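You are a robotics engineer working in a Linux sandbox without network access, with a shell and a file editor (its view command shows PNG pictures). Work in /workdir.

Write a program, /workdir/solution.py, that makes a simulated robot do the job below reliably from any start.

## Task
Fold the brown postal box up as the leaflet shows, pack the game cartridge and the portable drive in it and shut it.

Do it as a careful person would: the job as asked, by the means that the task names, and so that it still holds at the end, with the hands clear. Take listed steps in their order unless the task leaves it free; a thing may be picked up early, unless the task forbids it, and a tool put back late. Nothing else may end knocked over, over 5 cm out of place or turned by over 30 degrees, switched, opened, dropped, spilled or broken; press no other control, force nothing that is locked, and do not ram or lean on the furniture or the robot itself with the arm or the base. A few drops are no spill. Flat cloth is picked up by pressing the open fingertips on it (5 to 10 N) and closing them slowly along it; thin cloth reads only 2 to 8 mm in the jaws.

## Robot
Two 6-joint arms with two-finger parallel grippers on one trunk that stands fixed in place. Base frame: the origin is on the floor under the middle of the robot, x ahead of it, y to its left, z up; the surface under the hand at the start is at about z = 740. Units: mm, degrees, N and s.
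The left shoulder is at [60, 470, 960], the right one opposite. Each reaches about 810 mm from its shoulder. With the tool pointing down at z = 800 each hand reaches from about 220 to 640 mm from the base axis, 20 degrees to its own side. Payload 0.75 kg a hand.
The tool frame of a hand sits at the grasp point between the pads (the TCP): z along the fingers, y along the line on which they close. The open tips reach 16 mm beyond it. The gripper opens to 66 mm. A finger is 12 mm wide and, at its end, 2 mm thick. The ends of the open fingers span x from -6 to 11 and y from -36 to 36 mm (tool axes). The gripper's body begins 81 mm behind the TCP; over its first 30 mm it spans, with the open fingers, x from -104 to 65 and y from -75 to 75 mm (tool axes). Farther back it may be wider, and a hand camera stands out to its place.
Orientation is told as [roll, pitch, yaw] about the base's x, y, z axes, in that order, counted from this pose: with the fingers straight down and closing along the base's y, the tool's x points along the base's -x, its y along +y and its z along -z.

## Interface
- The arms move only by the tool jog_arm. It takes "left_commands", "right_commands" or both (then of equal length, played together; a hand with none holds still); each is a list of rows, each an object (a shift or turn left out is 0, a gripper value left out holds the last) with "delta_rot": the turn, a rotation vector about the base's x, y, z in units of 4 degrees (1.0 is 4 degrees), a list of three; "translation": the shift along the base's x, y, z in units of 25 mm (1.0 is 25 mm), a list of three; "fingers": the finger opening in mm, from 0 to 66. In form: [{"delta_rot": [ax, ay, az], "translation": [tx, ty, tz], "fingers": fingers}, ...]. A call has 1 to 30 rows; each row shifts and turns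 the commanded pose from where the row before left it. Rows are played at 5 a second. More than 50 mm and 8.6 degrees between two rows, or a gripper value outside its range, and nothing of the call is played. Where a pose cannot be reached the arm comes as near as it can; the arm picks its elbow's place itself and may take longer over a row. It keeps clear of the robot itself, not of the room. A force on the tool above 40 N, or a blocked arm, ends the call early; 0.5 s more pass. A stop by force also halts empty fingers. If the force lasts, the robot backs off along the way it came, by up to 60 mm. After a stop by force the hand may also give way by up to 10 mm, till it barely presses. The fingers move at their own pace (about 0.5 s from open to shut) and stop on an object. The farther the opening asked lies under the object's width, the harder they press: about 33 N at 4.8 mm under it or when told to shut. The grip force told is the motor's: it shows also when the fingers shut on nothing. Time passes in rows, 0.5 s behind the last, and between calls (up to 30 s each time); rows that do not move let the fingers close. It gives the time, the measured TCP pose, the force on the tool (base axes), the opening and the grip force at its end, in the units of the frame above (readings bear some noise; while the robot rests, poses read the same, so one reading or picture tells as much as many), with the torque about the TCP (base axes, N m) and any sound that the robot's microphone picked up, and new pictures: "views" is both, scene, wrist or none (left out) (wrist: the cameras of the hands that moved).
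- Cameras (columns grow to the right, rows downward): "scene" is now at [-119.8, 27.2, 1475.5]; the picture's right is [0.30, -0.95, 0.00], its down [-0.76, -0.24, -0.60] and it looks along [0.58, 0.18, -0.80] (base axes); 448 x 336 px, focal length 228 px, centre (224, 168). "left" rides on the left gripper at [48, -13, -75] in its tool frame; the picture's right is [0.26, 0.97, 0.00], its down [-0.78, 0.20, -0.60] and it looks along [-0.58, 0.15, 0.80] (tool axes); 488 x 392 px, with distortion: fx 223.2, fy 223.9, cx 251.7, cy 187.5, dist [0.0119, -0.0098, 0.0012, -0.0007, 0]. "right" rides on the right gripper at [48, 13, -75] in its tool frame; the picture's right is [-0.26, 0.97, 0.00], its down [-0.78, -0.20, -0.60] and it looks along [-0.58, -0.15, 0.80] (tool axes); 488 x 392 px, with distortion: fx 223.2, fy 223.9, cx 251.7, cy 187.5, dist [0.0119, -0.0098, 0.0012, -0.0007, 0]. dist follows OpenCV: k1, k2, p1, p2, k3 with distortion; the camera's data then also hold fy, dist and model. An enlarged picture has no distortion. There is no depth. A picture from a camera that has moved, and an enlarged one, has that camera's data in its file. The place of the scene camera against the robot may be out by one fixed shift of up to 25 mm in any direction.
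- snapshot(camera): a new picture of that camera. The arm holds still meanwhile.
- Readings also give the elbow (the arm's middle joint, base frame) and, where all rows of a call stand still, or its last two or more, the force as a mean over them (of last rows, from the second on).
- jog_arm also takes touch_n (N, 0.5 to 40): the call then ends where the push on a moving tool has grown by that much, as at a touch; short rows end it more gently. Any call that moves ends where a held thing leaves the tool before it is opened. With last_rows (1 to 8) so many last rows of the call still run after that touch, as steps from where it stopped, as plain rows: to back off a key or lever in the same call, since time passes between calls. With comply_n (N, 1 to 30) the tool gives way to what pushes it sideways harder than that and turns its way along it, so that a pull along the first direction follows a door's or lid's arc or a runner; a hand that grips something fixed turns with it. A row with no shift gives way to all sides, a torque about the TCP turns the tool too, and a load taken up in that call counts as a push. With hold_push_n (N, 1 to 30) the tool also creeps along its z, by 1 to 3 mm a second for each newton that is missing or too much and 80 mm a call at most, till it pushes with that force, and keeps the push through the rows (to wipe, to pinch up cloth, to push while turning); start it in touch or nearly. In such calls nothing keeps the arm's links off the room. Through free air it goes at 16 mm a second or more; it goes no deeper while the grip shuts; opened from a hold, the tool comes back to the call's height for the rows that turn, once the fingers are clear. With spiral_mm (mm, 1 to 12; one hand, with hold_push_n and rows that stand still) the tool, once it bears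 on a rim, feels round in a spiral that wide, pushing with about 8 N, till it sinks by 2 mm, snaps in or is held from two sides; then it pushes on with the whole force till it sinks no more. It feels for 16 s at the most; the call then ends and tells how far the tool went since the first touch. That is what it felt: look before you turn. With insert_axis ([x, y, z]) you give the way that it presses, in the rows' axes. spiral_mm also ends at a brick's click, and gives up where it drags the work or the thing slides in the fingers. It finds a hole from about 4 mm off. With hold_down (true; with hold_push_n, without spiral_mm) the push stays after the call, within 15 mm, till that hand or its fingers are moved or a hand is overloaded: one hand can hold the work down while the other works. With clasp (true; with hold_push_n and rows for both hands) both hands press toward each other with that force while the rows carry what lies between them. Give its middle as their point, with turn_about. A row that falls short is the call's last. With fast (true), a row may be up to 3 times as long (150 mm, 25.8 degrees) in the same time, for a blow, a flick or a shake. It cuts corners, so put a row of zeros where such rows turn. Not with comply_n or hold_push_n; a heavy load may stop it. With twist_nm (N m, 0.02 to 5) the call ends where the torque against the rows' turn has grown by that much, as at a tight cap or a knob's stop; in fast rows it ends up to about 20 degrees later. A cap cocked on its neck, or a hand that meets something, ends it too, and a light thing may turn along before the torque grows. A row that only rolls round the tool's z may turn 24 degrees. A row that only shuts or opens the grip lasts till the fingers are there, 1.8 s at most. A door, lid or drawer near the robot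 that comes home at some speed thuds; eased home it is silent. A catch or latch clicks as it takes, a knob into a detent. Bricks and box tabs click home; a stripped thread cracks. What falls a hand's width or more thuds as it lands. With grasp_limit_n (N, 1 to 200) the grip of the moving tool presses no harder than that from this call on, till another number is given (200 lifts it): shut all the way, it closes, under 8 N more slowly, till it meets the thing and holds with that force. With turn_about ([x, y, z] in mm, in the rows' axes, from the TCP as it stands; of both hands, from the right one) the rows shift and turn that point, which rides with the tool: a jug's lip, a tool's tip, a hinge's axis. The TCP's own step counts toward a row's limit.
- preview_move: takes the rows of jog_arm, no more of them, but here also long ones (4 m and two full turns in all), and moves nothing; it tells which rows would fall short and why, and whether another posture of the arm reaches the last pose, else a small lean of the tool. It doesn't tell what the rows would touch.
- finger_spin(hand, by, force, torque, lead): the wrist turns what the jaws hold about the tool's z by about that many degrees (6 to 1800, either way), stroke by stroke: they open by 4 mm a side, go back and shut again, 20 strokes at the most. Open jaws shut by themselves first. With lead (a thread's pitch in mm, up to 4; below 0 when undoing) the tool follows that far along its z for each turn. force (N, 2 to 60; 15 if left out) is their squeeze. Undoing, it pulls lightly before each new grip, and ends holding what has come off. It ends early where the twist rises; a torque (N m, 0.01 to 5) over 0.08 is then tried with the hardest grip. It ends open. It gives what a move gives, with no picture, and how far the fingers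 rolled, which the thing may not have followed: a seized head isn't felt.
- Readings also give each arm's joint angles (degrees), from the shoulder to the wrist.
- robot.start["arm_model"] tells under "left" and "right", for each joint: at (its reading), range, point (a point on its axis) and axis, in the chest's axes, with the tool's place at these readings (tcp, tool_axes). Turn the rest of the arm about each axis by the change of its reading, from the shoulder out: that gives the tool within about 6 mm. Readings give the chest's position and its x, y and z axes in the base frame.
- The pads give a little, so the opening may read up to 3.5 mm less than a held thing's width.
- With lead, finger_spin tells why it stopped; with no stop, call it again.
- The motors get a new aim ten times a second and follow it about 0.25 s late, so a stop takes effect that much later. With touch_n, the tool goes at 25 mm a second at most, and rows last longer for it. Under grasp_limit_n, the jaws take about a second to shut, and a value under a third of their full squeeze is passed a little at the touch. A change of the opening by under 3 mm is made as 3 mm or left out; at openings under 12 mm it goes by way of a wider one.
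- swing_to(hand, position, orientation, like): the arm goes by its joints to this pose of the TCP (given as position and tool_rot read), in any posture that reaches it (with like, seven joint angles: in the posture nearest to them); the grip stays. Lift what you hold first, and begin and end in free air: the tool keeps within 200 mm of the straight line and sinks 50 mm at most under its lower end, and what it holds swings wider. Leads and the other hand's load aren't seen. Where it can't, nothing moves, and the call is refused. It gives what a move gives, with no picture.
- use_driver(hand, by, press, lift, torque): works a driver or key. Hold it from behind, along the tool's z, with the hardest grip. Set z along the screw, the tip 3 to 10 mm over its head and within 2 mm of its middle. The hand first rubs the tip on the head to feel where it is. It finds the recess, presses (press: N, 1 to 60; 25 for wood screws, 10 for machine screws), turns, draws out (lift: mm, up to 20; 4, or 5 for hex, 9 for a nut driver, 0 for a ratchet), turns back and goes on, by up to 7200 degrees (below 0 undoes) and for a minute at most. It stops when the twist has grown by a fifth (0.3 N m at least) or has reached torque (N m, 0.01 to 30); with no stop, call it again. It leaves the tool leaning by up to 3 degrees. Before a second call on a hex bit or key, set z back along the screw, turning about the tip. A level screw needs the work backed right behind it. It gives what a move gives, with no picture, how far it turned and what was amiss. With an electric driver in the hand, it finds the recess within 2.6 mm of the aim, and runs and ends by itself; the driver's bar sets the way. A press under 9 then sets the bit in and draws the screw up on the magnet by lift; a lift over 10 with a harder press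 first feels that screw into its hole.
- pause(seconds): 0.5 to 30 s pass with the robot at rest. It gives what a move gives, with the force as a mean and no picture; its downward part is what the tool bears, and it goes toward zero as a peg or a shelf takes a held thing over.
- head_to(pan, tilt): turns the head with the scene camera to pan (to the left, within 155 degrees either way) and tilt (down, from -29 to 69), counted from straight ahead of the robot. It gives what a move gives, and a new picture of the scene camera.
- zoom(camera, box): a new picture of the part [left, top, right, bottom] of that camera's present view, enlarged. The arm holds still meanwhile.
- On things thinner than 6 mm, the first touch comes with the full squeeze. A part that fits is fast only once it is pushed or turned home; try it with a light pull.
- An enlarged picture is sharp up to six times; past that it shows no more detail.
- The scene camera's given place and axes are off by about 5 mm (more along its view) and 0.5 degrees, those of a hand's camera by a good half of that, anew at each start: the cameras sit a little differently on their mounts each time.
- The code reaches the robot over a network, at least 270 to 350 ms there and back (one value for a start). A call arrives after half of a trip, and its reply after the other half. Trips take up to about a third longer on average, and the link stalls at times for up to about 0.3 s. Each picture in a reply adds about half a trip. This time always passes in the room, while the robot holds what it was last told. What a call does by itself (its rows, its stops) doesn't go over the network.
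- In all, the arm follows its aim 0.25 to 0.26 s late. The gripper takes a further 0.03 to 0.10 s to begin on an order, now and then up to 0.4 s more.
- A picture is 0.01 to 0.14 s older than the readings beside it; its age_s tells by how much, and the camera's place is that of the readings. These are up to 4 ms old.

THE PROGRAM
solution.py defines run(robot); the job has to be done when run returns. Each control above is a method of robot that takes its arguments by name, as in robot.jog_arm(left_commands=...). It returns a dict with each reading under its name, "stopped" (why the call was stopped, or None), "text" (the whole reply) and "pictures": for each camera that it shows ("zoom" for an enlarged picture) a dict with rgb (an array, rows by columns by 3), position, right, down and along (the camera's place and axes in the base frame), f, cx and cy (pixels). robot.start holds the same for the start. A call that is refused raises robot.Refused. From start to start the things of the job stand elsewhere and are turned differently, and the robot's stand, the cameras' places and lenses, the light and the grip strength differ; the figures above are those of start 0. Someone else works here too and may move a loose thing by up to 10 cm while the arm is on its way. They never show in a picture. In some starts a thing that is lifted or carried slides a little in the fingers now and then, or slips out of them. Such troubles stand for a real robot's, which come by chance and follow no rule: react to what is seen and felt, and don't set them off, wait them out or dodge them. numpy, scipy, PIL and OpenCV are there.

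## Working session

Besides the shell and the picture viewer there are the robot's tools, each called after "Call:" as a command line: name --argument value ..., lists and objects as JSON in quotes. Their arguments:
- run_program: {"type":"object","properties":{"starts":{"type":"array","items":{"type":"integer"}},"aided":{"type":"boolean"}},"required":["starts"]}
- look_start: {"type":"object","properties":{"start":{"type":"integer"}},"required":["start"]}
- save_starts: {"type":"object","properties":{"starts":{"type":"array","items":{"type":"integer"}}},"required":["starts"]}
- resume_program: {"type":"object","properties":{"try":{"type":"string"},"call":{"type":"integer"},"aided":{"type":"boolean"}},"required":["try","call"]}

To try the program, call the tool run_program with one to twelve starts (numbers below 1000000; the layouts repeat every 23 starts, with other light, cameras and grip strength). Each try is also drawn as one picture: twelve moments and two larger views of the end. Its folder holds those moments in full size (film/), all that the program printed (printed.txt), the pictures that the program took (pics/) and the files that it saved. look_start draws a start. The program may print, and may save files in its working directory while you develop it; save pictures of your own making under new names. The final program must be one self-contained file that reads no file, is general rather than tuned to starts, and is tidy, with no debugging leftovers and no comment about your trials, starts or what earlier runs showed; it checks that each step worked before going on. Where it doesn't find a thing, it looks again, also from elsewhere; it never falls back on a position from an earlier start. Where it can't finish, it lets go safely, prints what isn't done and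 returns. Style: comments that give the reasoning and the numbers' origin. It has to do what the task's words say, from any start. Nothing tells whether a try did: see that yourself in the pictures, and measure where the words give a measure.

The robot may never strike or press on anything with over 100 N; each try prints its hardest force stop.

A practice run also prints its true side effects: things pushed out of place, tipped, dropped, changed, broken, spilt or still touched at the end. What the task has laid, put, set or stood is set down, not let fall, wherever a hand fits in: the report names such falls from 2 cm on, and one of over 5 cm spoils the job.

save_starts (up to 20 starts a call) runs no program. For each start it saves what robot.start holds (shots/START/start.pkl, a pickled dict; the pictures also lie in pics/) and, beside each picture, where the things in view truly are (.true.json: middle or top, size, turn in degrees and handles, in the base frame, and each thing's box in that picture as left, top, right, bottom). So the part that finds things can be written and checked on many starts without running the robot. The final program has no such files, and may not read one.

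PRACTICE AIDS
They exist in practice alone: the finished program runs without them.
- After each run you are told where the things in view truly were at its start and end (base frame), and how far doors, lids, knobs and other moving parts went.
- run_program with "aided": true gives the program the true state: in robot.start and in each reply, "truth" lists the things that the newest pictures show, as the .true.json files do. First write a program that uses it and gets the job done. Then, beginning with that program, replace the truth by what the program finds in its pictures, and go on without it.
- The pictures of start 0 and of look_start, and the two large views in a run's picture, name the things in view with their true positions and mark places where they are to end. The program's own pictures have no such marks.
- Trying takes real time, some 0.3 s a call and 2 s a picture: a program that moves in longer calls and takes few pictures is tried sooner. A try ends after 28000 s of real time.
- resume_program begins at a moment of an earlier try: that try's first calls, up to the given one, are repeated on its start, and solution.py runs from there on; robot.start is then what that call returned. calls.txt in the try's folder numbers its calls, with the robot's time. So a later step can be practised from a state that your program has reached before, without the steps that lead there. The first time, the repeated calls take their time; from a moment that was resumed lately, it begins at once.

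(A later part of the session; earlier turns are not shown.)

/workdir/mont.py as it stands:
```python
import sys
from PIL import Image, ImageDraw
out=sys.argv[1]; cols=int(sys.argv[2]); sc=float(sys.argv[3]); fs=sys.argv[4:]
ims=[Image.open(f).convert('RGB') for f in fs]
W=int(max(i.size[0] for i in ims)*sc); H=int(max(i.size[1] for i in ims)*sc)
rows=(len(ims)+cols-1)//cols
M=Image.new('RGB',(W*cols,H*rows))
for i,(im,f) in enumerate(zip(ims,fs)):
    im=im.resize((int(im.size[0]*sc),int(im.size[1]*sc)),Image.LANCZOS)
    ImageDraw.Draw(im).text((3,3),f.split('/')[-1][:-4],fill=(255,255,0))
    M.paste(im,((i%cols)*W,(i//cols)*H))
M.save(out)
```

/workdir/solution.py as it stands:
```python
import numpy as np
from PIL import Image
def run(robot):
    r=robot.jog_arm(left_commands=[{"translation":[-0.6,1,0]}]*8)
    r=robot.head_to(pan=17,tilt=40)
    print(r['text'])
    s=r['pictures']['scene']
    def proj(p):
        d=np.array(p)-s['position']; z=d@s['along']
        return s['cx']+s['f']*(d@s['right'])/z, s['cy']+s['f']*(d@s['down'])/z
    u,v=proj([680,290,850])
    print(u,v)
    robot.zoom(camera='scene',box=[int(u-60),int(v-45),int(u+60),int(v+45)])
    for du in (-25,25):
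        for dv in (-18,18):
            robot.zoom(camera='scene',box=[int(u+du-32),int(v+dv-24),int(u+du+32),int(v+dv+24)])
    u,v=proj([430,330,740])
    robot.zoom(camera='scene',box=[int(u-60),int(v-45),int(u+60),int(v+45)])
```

View /workdir/pics/a.png

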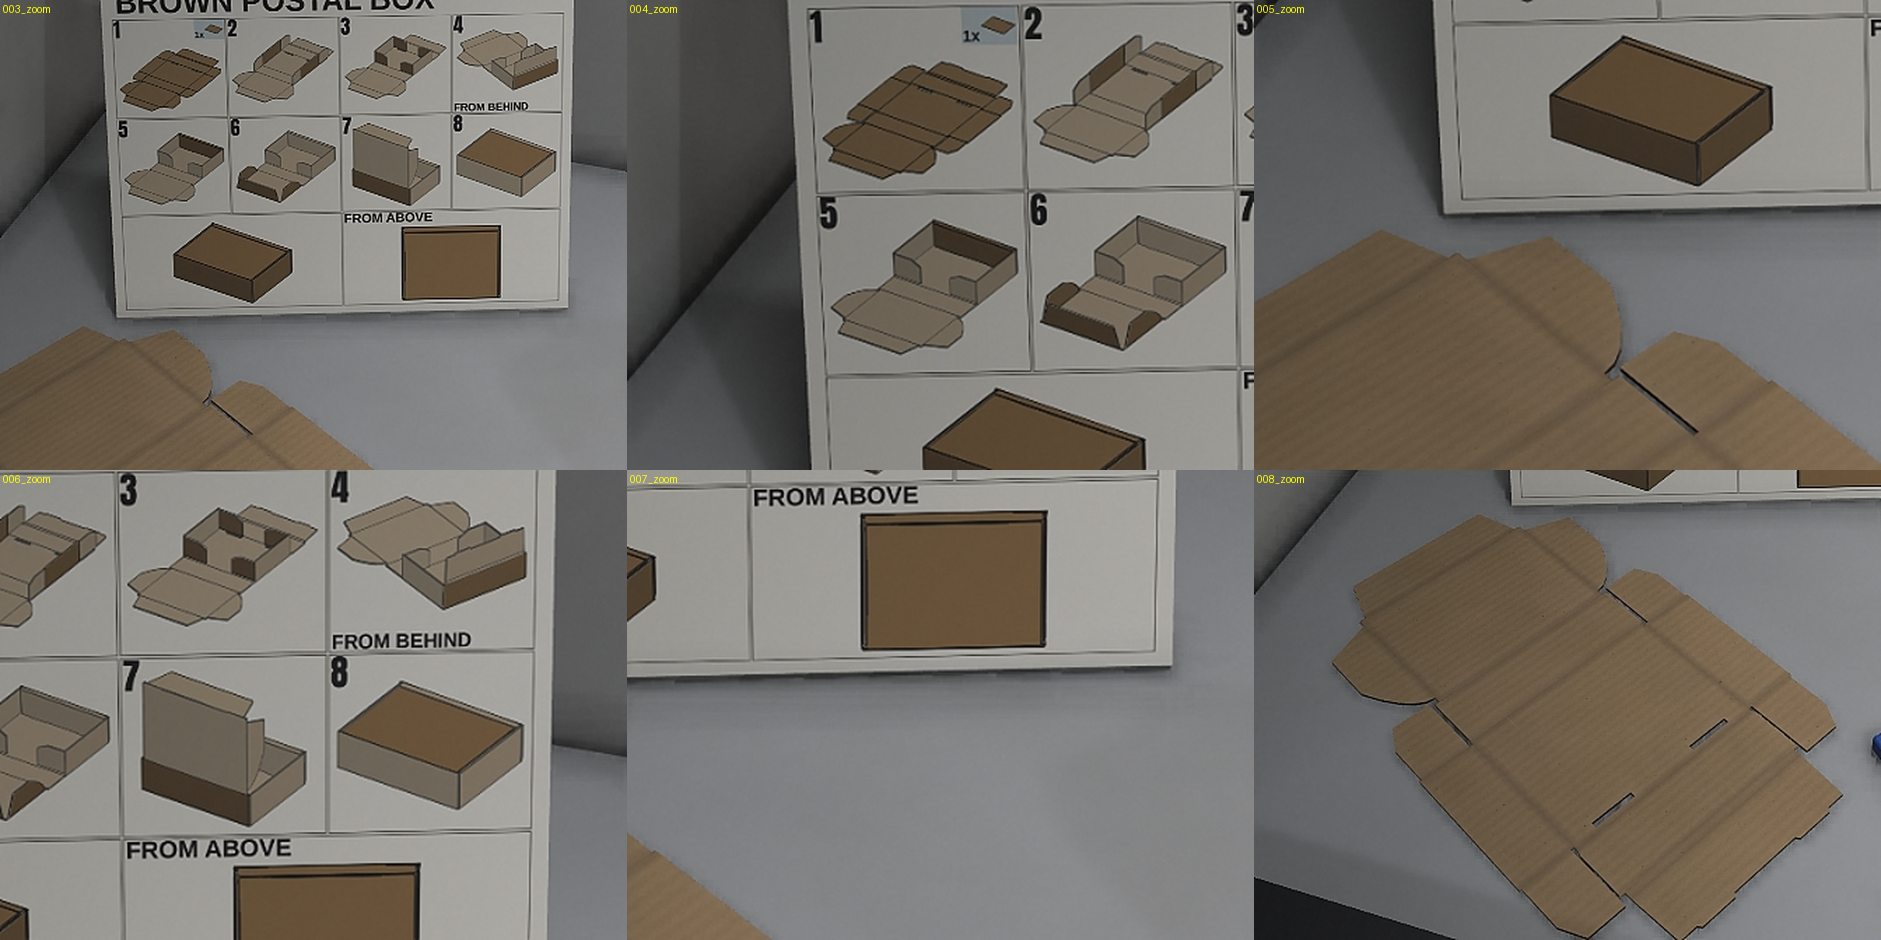

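```bash
cd /workdir; cat > geo.py <<'E'
import json,glob,numpy as np,collections
acc=collections.defaultdict(lambda: collections.defaultdict(list))
for f in glob.glob('shots/*/pics/000_scene.true.json'):
    T=json.load(open(f))['things']; d={t['name']:t for t in T}
    b=d['brown postal box']; a=np.radians(b['yaw']); c=np.array(b['centre'])
    R=np.array([[np.cos(a),-np.sin(a),0],[np.sin(a),np.cos(a),0],[0,0,1]])
    for n,t in d.items():
        if n.startswith('brown postal box '):
            for k in ('centre','pivot','top'):
                if k in t: acc[n][k].append(R.T@(np.array(t[k])-c))
            if 'axis' in t: acc[n]['axis'].append(R.T@np.array(t['axis']))
            if 'handles' in t: acc[n]['handle'].append(R.T@(np.array(t['handles'][0])-c))
            if 'shut_open' in t: acc[n]['so'].append(t['shut_open'])
            if 'now' in t: acc[n]['now'].append([t['now']])
for n in sorted(acc):
    print(n[17:], {k:(np.round(np.mean(v,0),1).tolist(),len(v)) for k,v in acc[n].items()})
E
python3 geo.py; cat runs/004_start0/pics/008_zoom.json; cat runs/004_start0/pics/002_scene.json
```

```text
back wall {'centre': ([0.2, 88.2, 0.0], 20), 'pivot': ([0.2, 63.9, 0.0], 20), 'axis': ([1.0, -0.0, 0.0], 20), 'so': ([90.0, 0.0], 20), 'now': ([0.0], 20)}
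front wall {'centre': ([0.0, -88.4, 0.0], 19), 'pivot': ([0.0, -64.2, 0.0], 19), 'axis': ([-1.0, 0.0, 0.0], 19), 'so': ([90.0, 0.0], 19), 'now': ([0.0], 19)}
inner wall {'centre': ([0.1, -142.7, 0.0], 10), 'pivot': ([0.2, -119.1, 0.0], 10), 'axis': ([-1.0, -0.0, 0.0], 10), 'handle': ([0.3, -158.3, 0.0], 10), 'so': ([90.0, 0.0], 10), 'now': ([0.0], 10)}
inside {'top': ([0.1, 1.6, 2.0], 23)}
left back ear {'centre': ([-110.3, 87.7, 0.0], 21), 'pivot': ([-111.0, 60.7, 0.0], 21), 'axis': ([1.0, -0.0, 0.0], 21), 'handle': ([-100.5, 108.2, 0.0], 21), 'so': ([90.0, 0.0], 21), 'now': ([0.0], 21)}
left front ear {'centre': ([-110.6, -90.0, 0.0], 18), 'pivot': ([-111.3, -60.5, 0.0], 18), 'axis': ([-1.0, 0.0, 0.0], 18), 'handle': ([-100.8, -112.6, 0.0], 18), 'so': ([90.0, 0.0], 18), 'now': ([0.0], 18)}
left lid wing {'centre': ([-99.5, 174.0, 0.0], 17), 'pivot': ([-81.7, 171.3, 0.0], 17), 'axis': ([0.0, 1.0, 0.0], 17), 'handle': ([-113.7, 185.3, 0.0], 17), 'so': ([90.0, 0.0], 17), 'now': ([0.0], 17)}
left side {'centre': ([-110.6, 0.1, 0.0], 21), 'pivot': ([-86.4, 0.0, 0.0], 21), 'axis': ([0.0, 1.0, 0.0], 21), 'so': ([90.0, 0.0], 21), 'now': ([0.0], 21)}
lid {'centre': ([0.3, 171.2, 0.0], 13), 'pivot': ([0.2, 112.1, 0.0], 13), 'axis': ([1.0, 0.0, 0.0], 13), 'so': ([90.0, 0.0], 13), 'now': ([0.0], 13)}
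lid flap {'centre': ([1.0, 249.8, 0.0], 4), 'pivot': ([0.9, 230.2, 0.0], 4), 'axis': ([1.0, -0.0, 0.0], 4), 'handle': ([1.2, 262.0, 0.0], 4), 'so': ([90.0, 0.0], 4), 'now': ([0.0], 4)}
right back ear {'centre': ([110.6, 87.9, 0.0], 6), 'pivot': ([111.4, 61.0, 0.0], 6), 'axis': ([1.0, 0.0, 0.0], 6), 'handle': ([106.1, 108.3, 0.0], 6), 'so': ([90.0, 0.0], 6), 'now': ([0.0], 6)}
right front ear {'centre': ([110.6, -89.9, 0.0], 7), 'pivot': ([111.4, -60.7, 0.0], 7), 'axis': ([-1.0, -0.0, 0.0], 7), 'handle': ([106.4, -112.9, 0.0], 7), 'so': ([90.0, 0.0], 7), 'now': ([0.0], 7)}
right lid wing {'centre': ([100.0, 173.9, 0.0], 4), 'pivot': ([82.5, 171.2, 0.0], 4), 'axis': ([-0.0, -1.0, 0.0], 4), 'handle': ([114.3, 185.2, 0.0], 4), 'so': ([90.0, 0.0], 4), 'now': ([0.0], 4)}
right side {'centre': ([110.7, 0.3, 0.0], 10), 'pivot': ([86.6, 0.2, 0.0], 10), 'axis': ([0.0, -1.0, 0.0], 10), 'so': ([90.0, 0.0], 10), 'now': ([0.0], 10)}
wall top {'centre': ([0.1, -115.8, 0.0], 14), 'pivot': ([0.0, -112.1, 0.0], 14), 'axis': ([-1.0, 0.0, 0.0], 14), 'so': ([90.0, 0.0], 14), 'now': ([0.0], 14)}
{"position": [-104.8, 31.0, 1497.8], "right": [0.2909, -0.9568, 0.0], "down": [-0.6161, -0.1873, -0.7651], "along": [0.732, 0.2225, -0.6439], "f": 851.5, "cx": 343.5, "cy": -3.7, "age_s": 0.107}{"position": [-104.8, 31.0, 1497.8], "right": [0.2909, -0.9568, 0.0], "down": [-0.6162, -0.1873, -0.765], "along": [0.7319, 0.2225, -0.644], "f": 228.1, "cx": 224.0, "cy": 168.0, "age_s": 0.107}
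```

View /workdir/runs/004_start0/film.png

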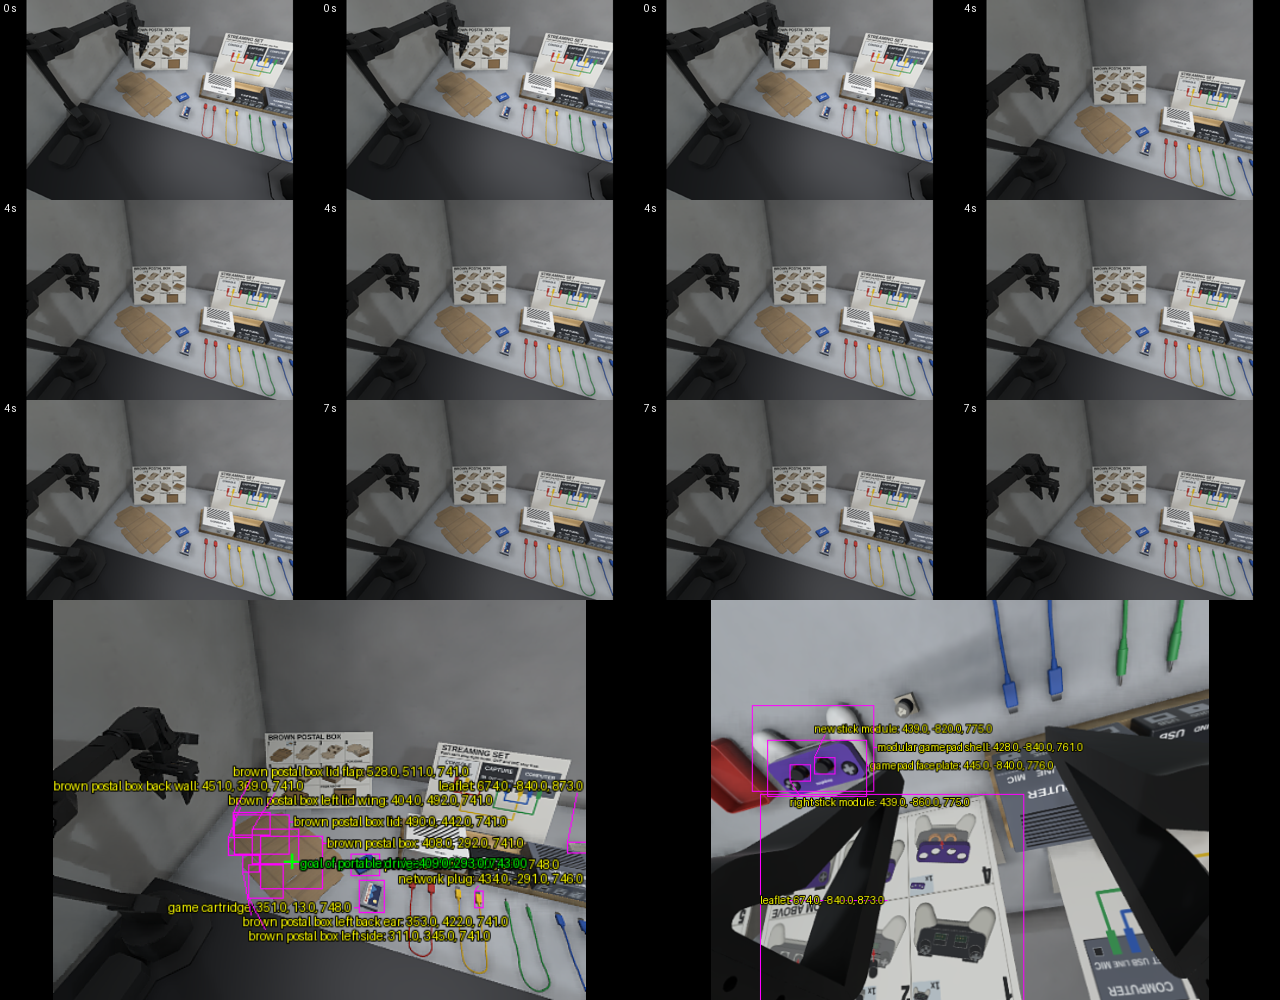

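```bash
cd /workdir; pip list 2>/dev/null | head -40; mkdir -p dev; cat > dev/base.py <<'E'
import numpy as np, pickle, cv2
from scipy.spatial.transform import Rotation as Rot
R0=np.diag([-1.,1.,-1.])
def rpy2R(rpy): return Rot.from_euler('xyz',rpy,degrees=True).as_matrix()@R0
def R2rpy(R): return Rot.from_matrix(R@R0).as_euler('xyz',degrees=True)
LOG=[]
class Bot:
    def __init__(s,robot):
        s.r=robot; s.last=robot.start
        s.cmd={h:s.pose(h) for h in('left','right')}
    def pose(s,h): return np.array(s.last[h+'_position'],float), rpy2R(s.last[h+'_tool_rot'])
    def call(s,name,**k):
        r=getattr(s.r,name)(**k)
        LOG.append((name,k,{a:b for a,b in r.items() if a!='pictures'}, {c:{a:b for a,b in p.items() if a!='rgb'} for c,p in r.get('pictures',{}).items()}))
        if 'left_position' in r: s.last=r
        return r
    def rows(s,h,p,R,step=30,rstep=7,g=None,n=None):
        p0,Rc=s.cmd[h]; d=np.array(p,float)-p0; w=Rot.from_matrix(R@Rc.T).as_rotvec(degrees=True)
        n=n or max(1,int(np.ceil(max(np.linalg.norm(d)/step,np.linalg.norm(w)/rstep))))
        row={'translation':(d/n/25).tolist(),'delta_rot':(w/n/4).tolist()}
        if g is not None: row['fingers']=g
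        s.cmd[h]=(np.array(p,float),R)
        return [dict(row) for _ in range(n)]
    def go(s,h,p,R=None,step=30,rstep=7,g=None,**k):
        if R is None: R=s.cmd[h][1]
        rows=s.rows(h,p,R,step,rstep,g)
        for i in range(0,len(rows),30):
            r=s.call('jog_arm',**{h+'_commands':rows[i:i+30]},**k)
            if r['stopped']: print('STOP',r['stopped']); break
        return r
    def rep(s,h,tag=''):
        p,R=s.pose(h); pc,Rc=s.cmd[h]
        print(tag,h,np.round(p,1),'err',np.round(p-pc,1),np.round(Rot.from_matrix(R@Rc.T).as_rotvec(degrees=True),1),'F',s.last[h+'_ft_force'],'g',s.last[h+'_gripper_width'])
    def zoom_at(s,P,half,pic=None):
        pic=pic or s.scene
        u,v=proj(pic,P); 
        return s.call('zoom',camera='scene',box=[int(u-half),int(v-half*.75),int(u+half),int(v+half*.75)])
def proj(s,p):
    d=np.array(p)-s['position']; z=d@s['along']
    return s['cx']+s['f']*(d@s['right'])/z, s['cy']+s['f']*(d@s['down'])/z
def dump(): pickle.dump(LOG,open('log.pkl','wb'))
E
cat > dev/e1.py <<'E'
def run(robot):
    b=Bot(robot)
    b.go('left',[400,300,1000],rpy2R([0,0,0]),views='wrist'); b.rep('left')
    b.go('left',[400,300,1000],rpy2R([0,0,0])); b.rep('left')
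    b.go('left',[400,300,950],rpy2R([0,35,0]),views='wrist'); b.rep('left')
    b.go('left',[330,200,900],rpy2R([0,35,-60]),views='wrist'); b.rep('left')
    b.go('left',[330,150,880],rpy2R([0,0,-90]),views='wrist'); b.rep('left')
    b.go('left',[330,150,880],rpy2R([0,0,-150]),views='wrist'); b.rep('left')
    b.go('left',[300,100,1150],rpy2R([0,0,-60]),views='wrist'); b.rep('left')
    r=b.call('head_to',pan=10,tilt=38); b.scene=r['pictures']['scene']
    for yaw in (-75,-30,15,60):
        b.go('left',[300,100,1150],rpy2R([0,0,yaw]));b.rep('left')
        b.zoom_at(b.pose('left')[0]+[0,0,60],56)
    b.go('left',[300,100,1200],rpy2R([0,-50,15]),g=0);b.rep('left')
    b.zoom_at(b.pose('left')[0]+[-40,0,40],56)
    b.call('head_to',pan=60,tilt=50)
    dump()
E
cat dev/base.py dev/e1.py > solution.py
```

```text
(no output)
```

Call:
run_program --starts '[20]'

```text
start 20: the program ran to its end; ended at 30 s after 19 calls; force stops 0; side effects: none; picture: runs/005_start20/film.png
truly, at the start (base frame, mm): brown postal box middle [403.0, 299.0, 741.0], turned 0.0 degrees; game cartridge middle [425.0, 71.0, 748.0], turned 82.0 degrees; brown postal box inside top [403.0, 301.0, 743.0], turned 0.0 degrees; portable drive middle [379.0, -37.0, 748.0], turned 175.0 degrees; video lead middle [310.0, -130.0, 743.0]; brown postal box inner wall middle [402.0, 156.0, 741.0], turned to 0.0 degrees (shut 90.0, open 0.0); brown postal box back wall middle [403.0, 387.0, 741.0], turned to -0.0 degrees (shut 90.0, open 0.0); brown postal box left front ear middle [292.0, 209.0, 741.0], turned to -0.0 degrees (shut 90.0, open 0.0); brown postal box lid middle [404.0, 470.0, 741.0], turned to -0.0 degrees (shut 90.0, open 0.0); brown postal box left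 back ear middle [293.0, 387.0, 741.0], turned to 0.0 degrees (shut 90.0, open 0.0); brown postal box left lid wing middle [304.0, 473.0, 741.0], turned to 0.0 degrees (shut 90.0, open 0.0); brown postal box wall top middle [402.0, 183.0, 741.0], turned to -0.0 degrees (shut 90.0, open 0.0); video plug middle [430.0, -102.0, 745.0], turned -90.0 degrees; brown postal box front wall middle [403.0, 211.0, 741.0], turned to -0.0 degrees (shut 90.0, open 0.0); brown postal box left side middle [292.0, 299.0, 741.0], turned to -0.0 degrees (shut 90.0, open 0.0); brown postal box lid flap middle [404.0, 549.0, 741.0], turned to 0.0 degrees (shut 90.0, open 0.0)
truly, at the end (base frame, mm): brown postal box middle [403.0, 299.0, 741.0], turned 0.0 degrees; game cartridge middle [425.0, 71.0, 748.0], turned 82.0 degrees; brown postal box inside top [403.0, 301.0, 743.0], turned 0.0 degrees; portable drive middle [379.0, -37.0, 748.0], turned 175.0 degrees; brown postal box wall top middle [402.0, 183.0, 741.0], turned to -0.0 degrees (shut 90.0, open 0.0); brown postal box inner wall middle [402.0, 156.0, 741.0], turned to 0.0 degrees (shut 90.0, open 0.0); brown postal box front wall middle [403.0, 211.0, 741.0], turned to -0.0 degrees (shut 90.0, open 0.0); brown postal box left front ear middle [292.0, 209.0, 741.0], turned to -0.0 degrees (shut 90.0, open 0.0); video lead middle [310.0, -130.0, 743.0]; brown postal box left side middle [292.0, 299.0, 741.0], turned to -0.0 degrees (shut 90.0, open 0.0); video plug middle [430.0, -102.0, 745.0], turned -90.0 degrees; brown postal box right front ear middle [513.0, 208.0, 741.0], turned to -0.0 degrees (shut 90.0, open 0.0); video plug middle [430.0, -158.0, 745.0], turned -90.0 degrees; brown postal box right side middle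 [514.0, 298.0, 741.0], turned to -0.0 degrees (shut 90.0, open 0.0); brown postal box back wall middle [403.0, 387.0, 741.0], turned to -0.0 degrees (shut 90.0, open 0.0); brown postal box left back ear middle [293.0, 387.0, 741.0], turned to 0.0 degrees (shut 90.0, open 0.0)
truly, parts that move: brown postal box inner wall turns from 90 (shut) to 0 (open) degrees: 0 at the start, 0 to 0 on the way, 0 at the end; brown postal box back wall turns from 90 (shut) to 0 (open) degrees: -0 at the start, -0 to -0 on the way, -0 at the end; brown postal box left front ear turns from 90 (shut) to 0 (open) degrees: -0 at the start, -0 to -0 on the way, -0 at the end; brown postal box lid turns from 90 (shut) to 0 (open) degrees: -0 at the start, -0 to -0 on the way, -0 at the end; brown postal box left back ear turns from 90 (shut) to 0 (open) degrees: 0 at the start, 0 to 0 on the way, 0 at the end; brown postal box left lid wing turns from 90 (shut) to 0 (open) degrees: 0 at the start, 0 to 0 on the way, 0 at the end; brown postal box wall top turns from 90 (shut) to 0 (open) degrees: -0 at the start, -0 to -0 on the way, -0 at the end; brown postal box front wall turns from 90 (shut) to 0 (open) degrees: -0 at the start, -0 to -0 on the way, -0 at the end
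 left [396.6 302.6 999.1] err [-3.4  2.6 -0.9] [ 0.3  0.1 -0.4] F [-7.6, 4.9, -2.2] g 65.9
 left [397.4 302.2 999.8] err [-2.6  2.2 -0.2] [ 0.2 -0.  -0.3] F [-8.8, 5.7, -4.5] g 65.9
 left [398.3 300.3 948.8] err [-1.7  0.3 -1.2] [ 0.6 -0.2  0.1] F [-12.0, 4.4, -0.9] g 65.9
 left [331.5 201.1 899.4] err [ 1.5  1.1 -0.6] [-0.4  0.3  0.2] F [-2.3, 1.6, 3.0] g 65.9
 left [329.2 151.5 872.5] err [-0.8  1.5 -7.5] [0.6 1.1 0.1] F [8.0, -9.5, -1.8] g 65.9
 left [322.6 136.5 877.3] err [ -7.4 -13.5  -2.7] [-1.2  1.8  5.8] F [0.4, -20.6, -5.0] g 65.9
 left [330.7 152.1 920.5] err [  30.7   52.1 -229.5] [  1.    3.9 -66.6] F [6.8, -2.7, -17.1] g 65.9
 left [337.1 151.7 928. ] err [  37.1   51.7 -222. ] [  0.3   2.8 -64.4] F [15.9, -11.2, -8.5] g 65.9
 left [333.3 150.3 931.3] err [  33.3   50.3 -218.7] [  0.2   2.2 -67.6] F [10.1, -3.3, -4.4] g 65.9
 left [329.1 150.4 934.6] err [  29.1   50.4 -215.4] [  1.    1.9 -69.7] F [4.9, 3.0, -2.2] g 65.9
 left [318.9 146.  935.8] err [  18.9   46.  -214.2] [  1.6   1.9 -70.9] F [-4.2, 7.8, -0.2] g 65.9
 left [345.9 165.9 961.2] err [  45.9   65.9 -238.8] [ 27.4  33.7 -30.4] F [9.9, 6.1, -2.1] g 0.0
```

```bash
cd /workdir; ls runs/005_start20; python3 -c "
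import pickle
L=pickle.load(open('runs/005_start20/log.pkl','rb'))
for i in (4,5,6,8): print(i,L[i][0],len(L[i][1].get('left_commands',[])),L[i][1].get('left_commands',[0])[0]); print(L[i][2]['text'][:1200] if i in(5,6) else L[i][2]['left_joint angles'])
print(L[6][2].keys())
"; python3 mont.py pics/a.png 4 1 runs/005_start20/pics/0[0-9][1-9]_*.png runs/005_start20/pics/010*.png
```

```text
calls.txt
film
film.png
log.pkl
pics
printed.txt
solution.py
4 jog_arm 7 {'translation': [0.0, -0.28571428571428575, -0.11428571428571428], 'delta_rot': [-1.2209556598265654, -0.3271540830447371, -1.0376001893565898]}
[49.6, 20.4, 0.0, 99.2, 0.5, 61.6, -40.6]
5 jog_arm 9 {'translation': [0.0, 0.0, 0.0], 'delta_rot': [0.0, 0.0, -1.6666666666666672]}
time: 12.5
left_position: [322.6, 136.5, 877.3]
left_tool_rot: [0.0, -2.2, -144.2]
left_ft_force: [0.4, -20.6, -5.0]
left_ft_torque: [4.09, 0.45, 3.32]
left_gripper_width: 65.9
left_gripper_force: 0.1
left_joint angles: [50.8, 20.5, 0.0, 98.0, 2.5, 61.6, -94.7]
left_elbow: [162.1, 345.0, 1219.9]
right_position: [226.0, 59.9, 949.4]
right_tool_rot: [2.5, 0.9, 8.0]
right_ft_force: [-6.1, 27.7, 3.2]
right_ft_torque: [-1.61, -0.69, 0.73]
right_gripper_width: 66.1
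right_gripper_force: 0.2
right_joint angles: [71.9, 43.4, 0.0, 44.4, 1.9, 90.4, 63.9]
right_elbow: [137.0, -233.0, 1137.0]
left joints allow a turn about the tool's z of: [70.0, -270.0]
chest position: [-0.1, 0.2, 960.0]
chest axes: [[1.0, 0.0, 0.0], [0.0, 1.0, 0.0], [0.0, 0.0, 1.0]]
head pan, tilt: [23.7, 51.8]
6 jog_arm 13 {'translation': [-0.0923076923076923, -0.15384615384615385, 0.8307692307692308], 'delta_rot': [0.0, 0.0, 1.7307692307692313]}
time: 14.2
left_position: [330.7, 152.1, 920.5]
left_tool_rot: [-3.7, 0.7, -126.6]
left_ft_force: [6.8, -2.7, -17.1]
left_ft_torque: [0.71, -0.07, 0.59]
left_gripper_width: 65.9
left_gripper_force: 0.1
left_joint angles: [49.5, 18.2, 0.0, 92.6, 0.1, 73.0, -77.1]
left_elbow: [157.2, 356.0, 1226.0]
left hand out of reach, approached as far as the arm can: row 4 (row 4: the arm would meet the other arm; short by 19.0 mm and 6.0 degrees)
right_position: [249.1, 44.8, 957.6]
right_tool_rot: [1.2, 0.6, 5.0]
right_ft_force: [-5.6, 6.9, 9.3]
right_ft_torque: [0.41, -0.64, 0.35]
right_gripper_width: 65.9
right_gripper_force: 0.0
right_joint angles: [69.4, 42.3, 0.0, 44.7, 1.1, 92.2, 64.4]
right_elbow: [146.1, -240.2, 1142.0]
left joints allow a turn about the tool's z of: [90.0, -250.0]
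chest position: [-0.1, 0.2, 960.0]
chest axes: [[1.0, 0.0, 0.0], [0.0, 1.0, 0.0], [0.0, 0.0, 1.0]]
head pan, tilt: [23.7, 51.8]
8 jog_arm 3 {'translation': [0.0, 0.0, 0.0], 'delta_rot': [0.0, 0.0, -1.250000000000001]}
[48.8, 17.8, 0.0, 91.7, 0.4, 73.1, -90.8]
dict_keys(['stopped', 'text', 'time', 'left_position', 'left_tool_rot', 'left_ft_force', 'left_ft_torque', 'left_gripper_width', 'left_gripper_force', 'left_joint angles', 'left_elbow', 'left hand out of reach, approached as far as the arm can', 'right_position', 'right_tool_rot', 'right_ft_force', 'right_ft_torque', 'right_gripper_width', 'right_gripper_force', 'right_joint angles', 'right_elbow', "left joints allow a turn about the tool's z of", 'chest position', 'chest axes', 'head pan, tilt'])
```

View /workdir/pics/a.png

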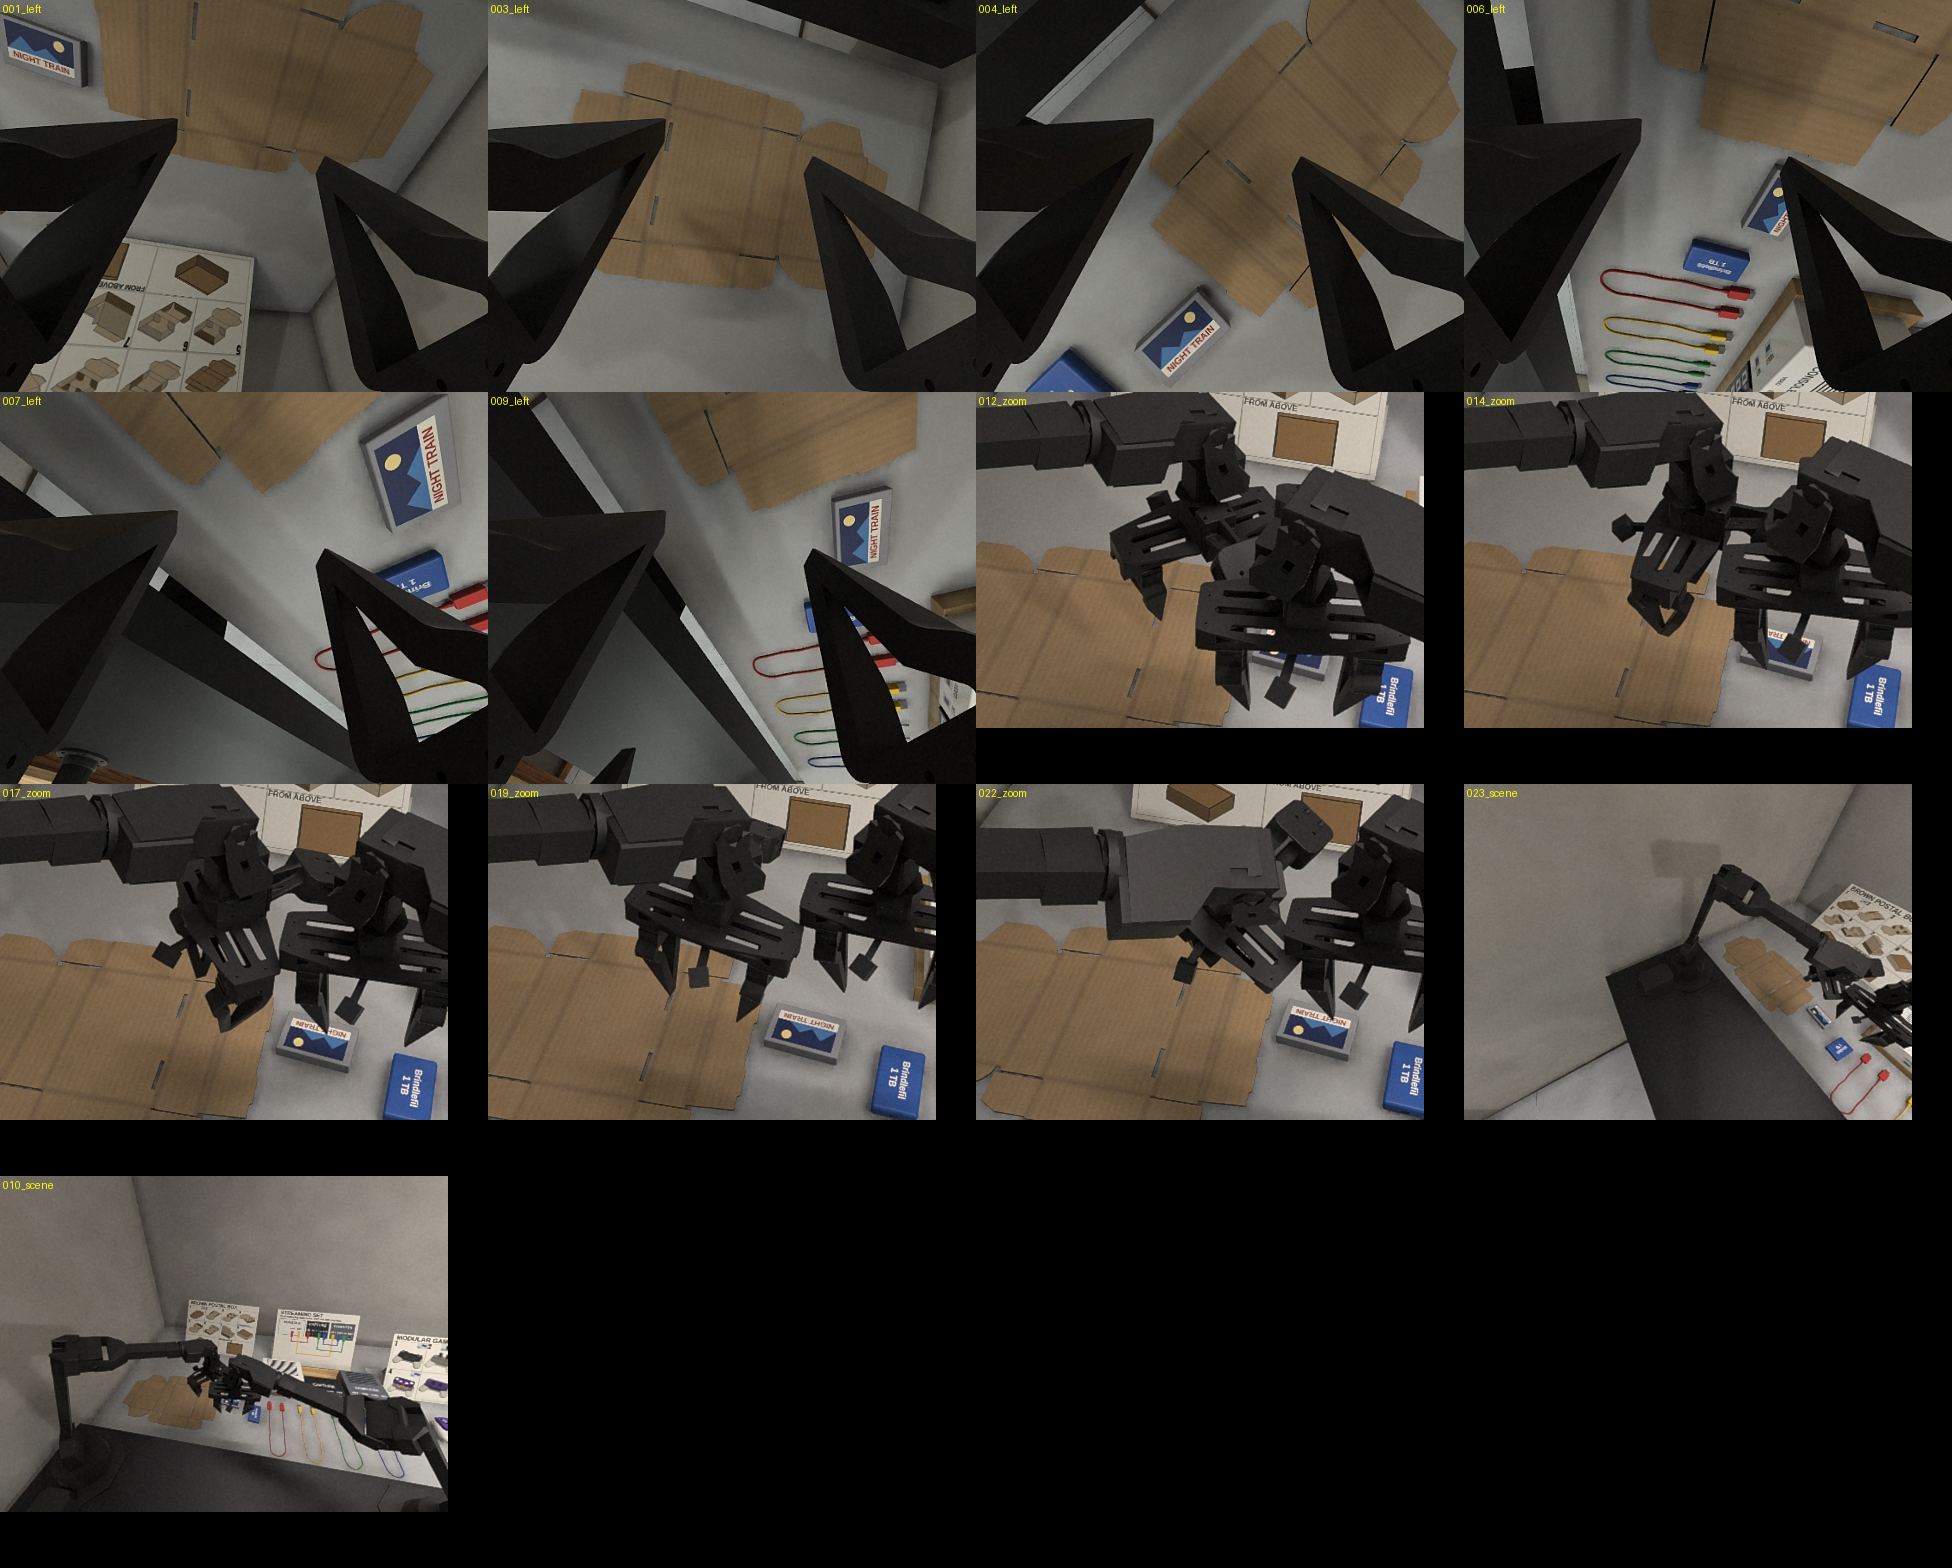

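```bash
cd /workdir; cat > dev/e1.py <<'E'
def run(robot):
    b=Bot(robot)
    b.go('right',[350,-400,1050],rpy2R([0,0,0])); b.rep('right')
    r=b.call('head_to',pan=30,tilt=50); b.scene=r['pictures']['scene']
    b.go('left',[300,100,1150],rpy2R([0,0,-30])); b.rep('left')
    r=b.call('head_to',pan=10,tilt=38); b.scene=r['pictures']['scene']
    for rpy,g in (([0,-45,0],66),([0,-45,0],0),([-90,-90,90],0)):
        pass
    # side views of the hand: tool across the line of sight
    c=b.scene['position']; P=np.array([300,100,1130.]); v=(P-c)/np.linalg.norm(P-c)
    z=np.cross(v,[0,0,1.]); z/=np.linalg.norm(z)   # points to the right
    for name,x,g in (('camside',-v,66),('camside',-v,0),('edge',np.cross(z,-v),0),('edge',np.cross(z,-v),66)):
        y=np.cross(z,x); R=np.c_[x,y,z]
        b.go('left',P,R,g=g); b.go('left',P,R,g=g); b.rep('left',name)
        b.zoom_at(b.pose('left')[0]-z*40,42)
        if g==66: b.zoom_at(b.pose('left')[0]-z*90,90)
    b.go('left',[400,300,1000],rpy2R([0,0,-30]),g=66)
    b.go('left',[330,400,900],rpy2R([0,45,0]),views='wrist'); b.rep('left')
    b.go('left',[450,330,1000],rpy2R([0,40,0]),views='wrist'); b.rep('left')
    b.go('left',[450,300,960],rpy2R([0,35,90]),views='wrist'); b.rep('left')
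    b.go('left',[200,650,1100],rpy2R([0,0,0])); b.rep('left')
    r=b.call('head_to',pan=30,tilt=50); b.scene=r['pictures']['scene']
    for P in ([400,200,740],[400,330,740],[400,480,740]): b.zoom_at(P,42)
    dump()
E
cat dev/base.py dev/e1.py > solution.py
```

```text
(no output)
```

Call:
run_program --starts '[20]'

```text
start 20: the program ran to its end; ended at 46 s after 27 calls; force stops 1, the hardest at 62 N; side effects: none; picture: runs/006_start20/film.png
truly, at the start (base frame, mm): brown postal box middle [403.0, 299.0, 741.0], turned 0.0 degrees; game cartridge middle [425.0, 71.0, 748.0], turned 82.0 degrees; brown postal box inside top [403.0, 301.0, 743.0], turned 0.0 degrees; portable drive middle [379.0, -37.0, 748.0], turned 175.0 degrees; video lead middle [310.0, -130.0, 743.0]; brown postal box inner wall middle [402.0, 156.0, 741.0], turned to 0.0 degrees (shut 90.0, open 0.0); brown postal box back wall middle [403.0, 387.0, 741.0], turned to -0.0 degrees (shut 90.0, open 0.0); brown postal box left front ear middle [292.0, 209.0, 741.0], turned to -0.0 degrees (shut 90.0, open 0.0); brown postal box lid middle [404.0, 470.0, 741.0], turned to -0.0 degrees (shut 90.0, open 0.0); brown postal box left back ear middle [293.0, 387.0, 741.0], turned to 0.0 degrees (shut 90.0, open 0.0); brown postal box left lid wing middle [304.0, 473.0, 741.0], turned to 0.0 degrees (shut 90.0, open 0.0); brown postal box wall top middle [402.0, 183.0, 741.0], turned to -0.0 degrees (shut 90.0, open 0.0); video plug middle [430.0, -102.0, 745.0], turned -90.0 degrees; brown postal box front wall middle [403.0, 211.0, 741.0], turned to -0.0 degrees (shut 90.0, open 0.0); brown postal box left side middle [292.0, 299.0, 741.0], turned to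 -0.0 degrees (shut 90.0, open 0.0); brown postal box lid flap middle [404.0, 549.0, 741.0], turned to 0.0 degrees (shut 90.0, open 0.0)
truly, at the end (base frame, mm): brown postal box middle [403.0, 299.0, 741.0], turned 0.0 degrees; game cartridge middle [425.0, 71.0, 748.0], turned 82.0 degrees; brown postal box inside top [403.0, 301.0, 743.0], turned 0.0 degrees; portable drive middle [379.0, -37.0, 748.0], turned 175.0 degrees; network plug middle [434.0, -291.0, 746.0], turned -90.0 degrees; brown postal box left lid wing middle [304.0, 473.0, 741.0], turned to 0.0 degrees (shut 90.0, open 0.0); network lead middle [312.0, -263.0, 743.0]; network plug middle [434.0, -235.0, 746.0], turned -90.0 degrees; brown postal box lid flap middle [404.0, 549.0, 741.0], turned to 0.0 degrees (shut 90.0, open 0.0); brown postal box left back ear middle [293.0, 387.0, 741.0], turned to 0.0 degrees (shut 90.0, open 0.0); brown postal box lid middle [404.0, 470.0, 741.0], turned to -0.0 degrees (shut 90.0, open 0.0); brown postal box back wall middle [403.0, 387.0, 741.0], turned to -0.0 degrees (shut 90.0, open 0.0); video plug middle [430.0, -158.0, 745.0], turned -90.0 degrees; video lead middle [310.0, -130.0, 743.0]; brown postal box left side middle [292.0, 299.0, 741.0], turned to -0.0 degrees (shut 90.0, open 0.0); brown postal box right lid wing middle [503.0, 473.0, 741.0], turned to 0.0 degrees (shut 90.0, open 0.0)
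truly, parts that move: brown postal box inner wall turns from 90 (shut) to 0 (open) degrees: 0 at the start, 0 to 0 on the way, 0 at the end; brown postal box back wall turns from 90 (shut) to 0 (open) degrees: -0 at the start, -0 to -0 on the way, -0 at the end; brown postal box left front ear turns from 90 (shut) to 0 (open) degrees: -0 at the start, -0 to -0 on the way, -0 at the end; brown postal box lid turns from 90 (shut) to 0 (open) degrees: -0 at the start, -0 to -0 on the way, -0 at the end; brown postal box left back ear turns from 90 (shut) to 0 (open) degrees: 0 at the start, 0 to 0 on the way, 0 at the end; brown postal box left lid wing turns from 90 (shut) to 0 (open) degrees: 0 at the start, 0 to 0 on the way, 0 at the end; brown postal box wall top turns from 90 (shut) to 0 (open) degrees: -0 at the start, -0 to -0 on the way, -0 at the end; brown postal box front wall turns from 90 (shut) to 0 (open) degrees: -0 at the start, -0 to -0 on the way, -0 at the end
 right [ 352.2 -397.4 1053.7] err [2.2 2.6 3.7] [ 0.9  0.8 -0.3] F [6.6, 2.1, -0.6] g 65.9
 left [ 303.4  100.9 1148.9] err [ 3.4  0.9 -1.1] [0.5 0.1 0.1] F [-7.8, 12.9, -10.7] g 65.9
camside left [ 304.6   98.5 1124.5] err [ 4.6 -1.5 -5.5] [1.7 1.3 1. ] F [8.1, -4.8, -0.7] g 65.9
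camside left [ 304.3   98.3 1124.1] err [ 4.3 -1.7 -5.9] [1.7 1.1 1.3] F [7.9, -5.6, -0.4] g 0.0
edge left [ 301.7   99.2 1129.3] err [ 1.7 -0.8 -0.7] [-0.2  0.5  0.6] F [2.1, -1.9, 2.6] g 0.0
edge left [ 301.2   99.  1128.9] err [ 1.2 -1.  -1.1] [-0.2  0.1  0.4] F [0.5, -3.1, 0.5] g 65.9
 left [331.2 401.2 902.6] err [1.2 1.2 2.6] [-0.2 -1.3 -0.4] F [1.9, -0.6, 3.4] g 65.9
 left [448.1 334.3 988. ] err [ -1.9   4.3 -12. ] [-0.4 -1.7  0.5] F [-23.5, 6.2, -10.6] g 65.9
 left [444.3 305.7 947.1] err [ -5.7   5.7 -12.9] [ 1.4  1.3 -0.2] F [10.9, -0.3, -1.7] g 65.9
STOP stopped in row 15 (left hand): the force on the tool passed its limit at 62 N (the readings are from after the stop); the commanded pose is now the measured one
 left [ 243.1  561.6 1066.6] err [ 43.1 -88.4 -33.4] [-9.9  5.5  7.2] F [-2.8, -3.4, 0.1] g 65.9
```

```bash
cd /workdir; ls runs/006_start20/pics/*.png | xargs -n1 basename | tr '\n' ' '; python3 mont.py pics/a.png 3 1.3 $(ls runs/006_start20/pics/*zoom.png | head -6);  python3 mont.py pics/b.png 3 1.3 $(ls runs/006_start20/pics/*left.png | tail -3) $(ls runs/006_start20/pics/*zoom.png | tail -3)
```

```text
000_left.png 000_right.png 000_scene.png 002_scene.png 004_scene.png 008_zoom.png 009_zoom.png 012_zoom.png 016_zoom.png 019_zoom.png 020_zoom.png 023_left.png 024_left.png 025_left.png 028_scene.png 029_zoom.png 030_zoom.png 031_zoom.png 
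```

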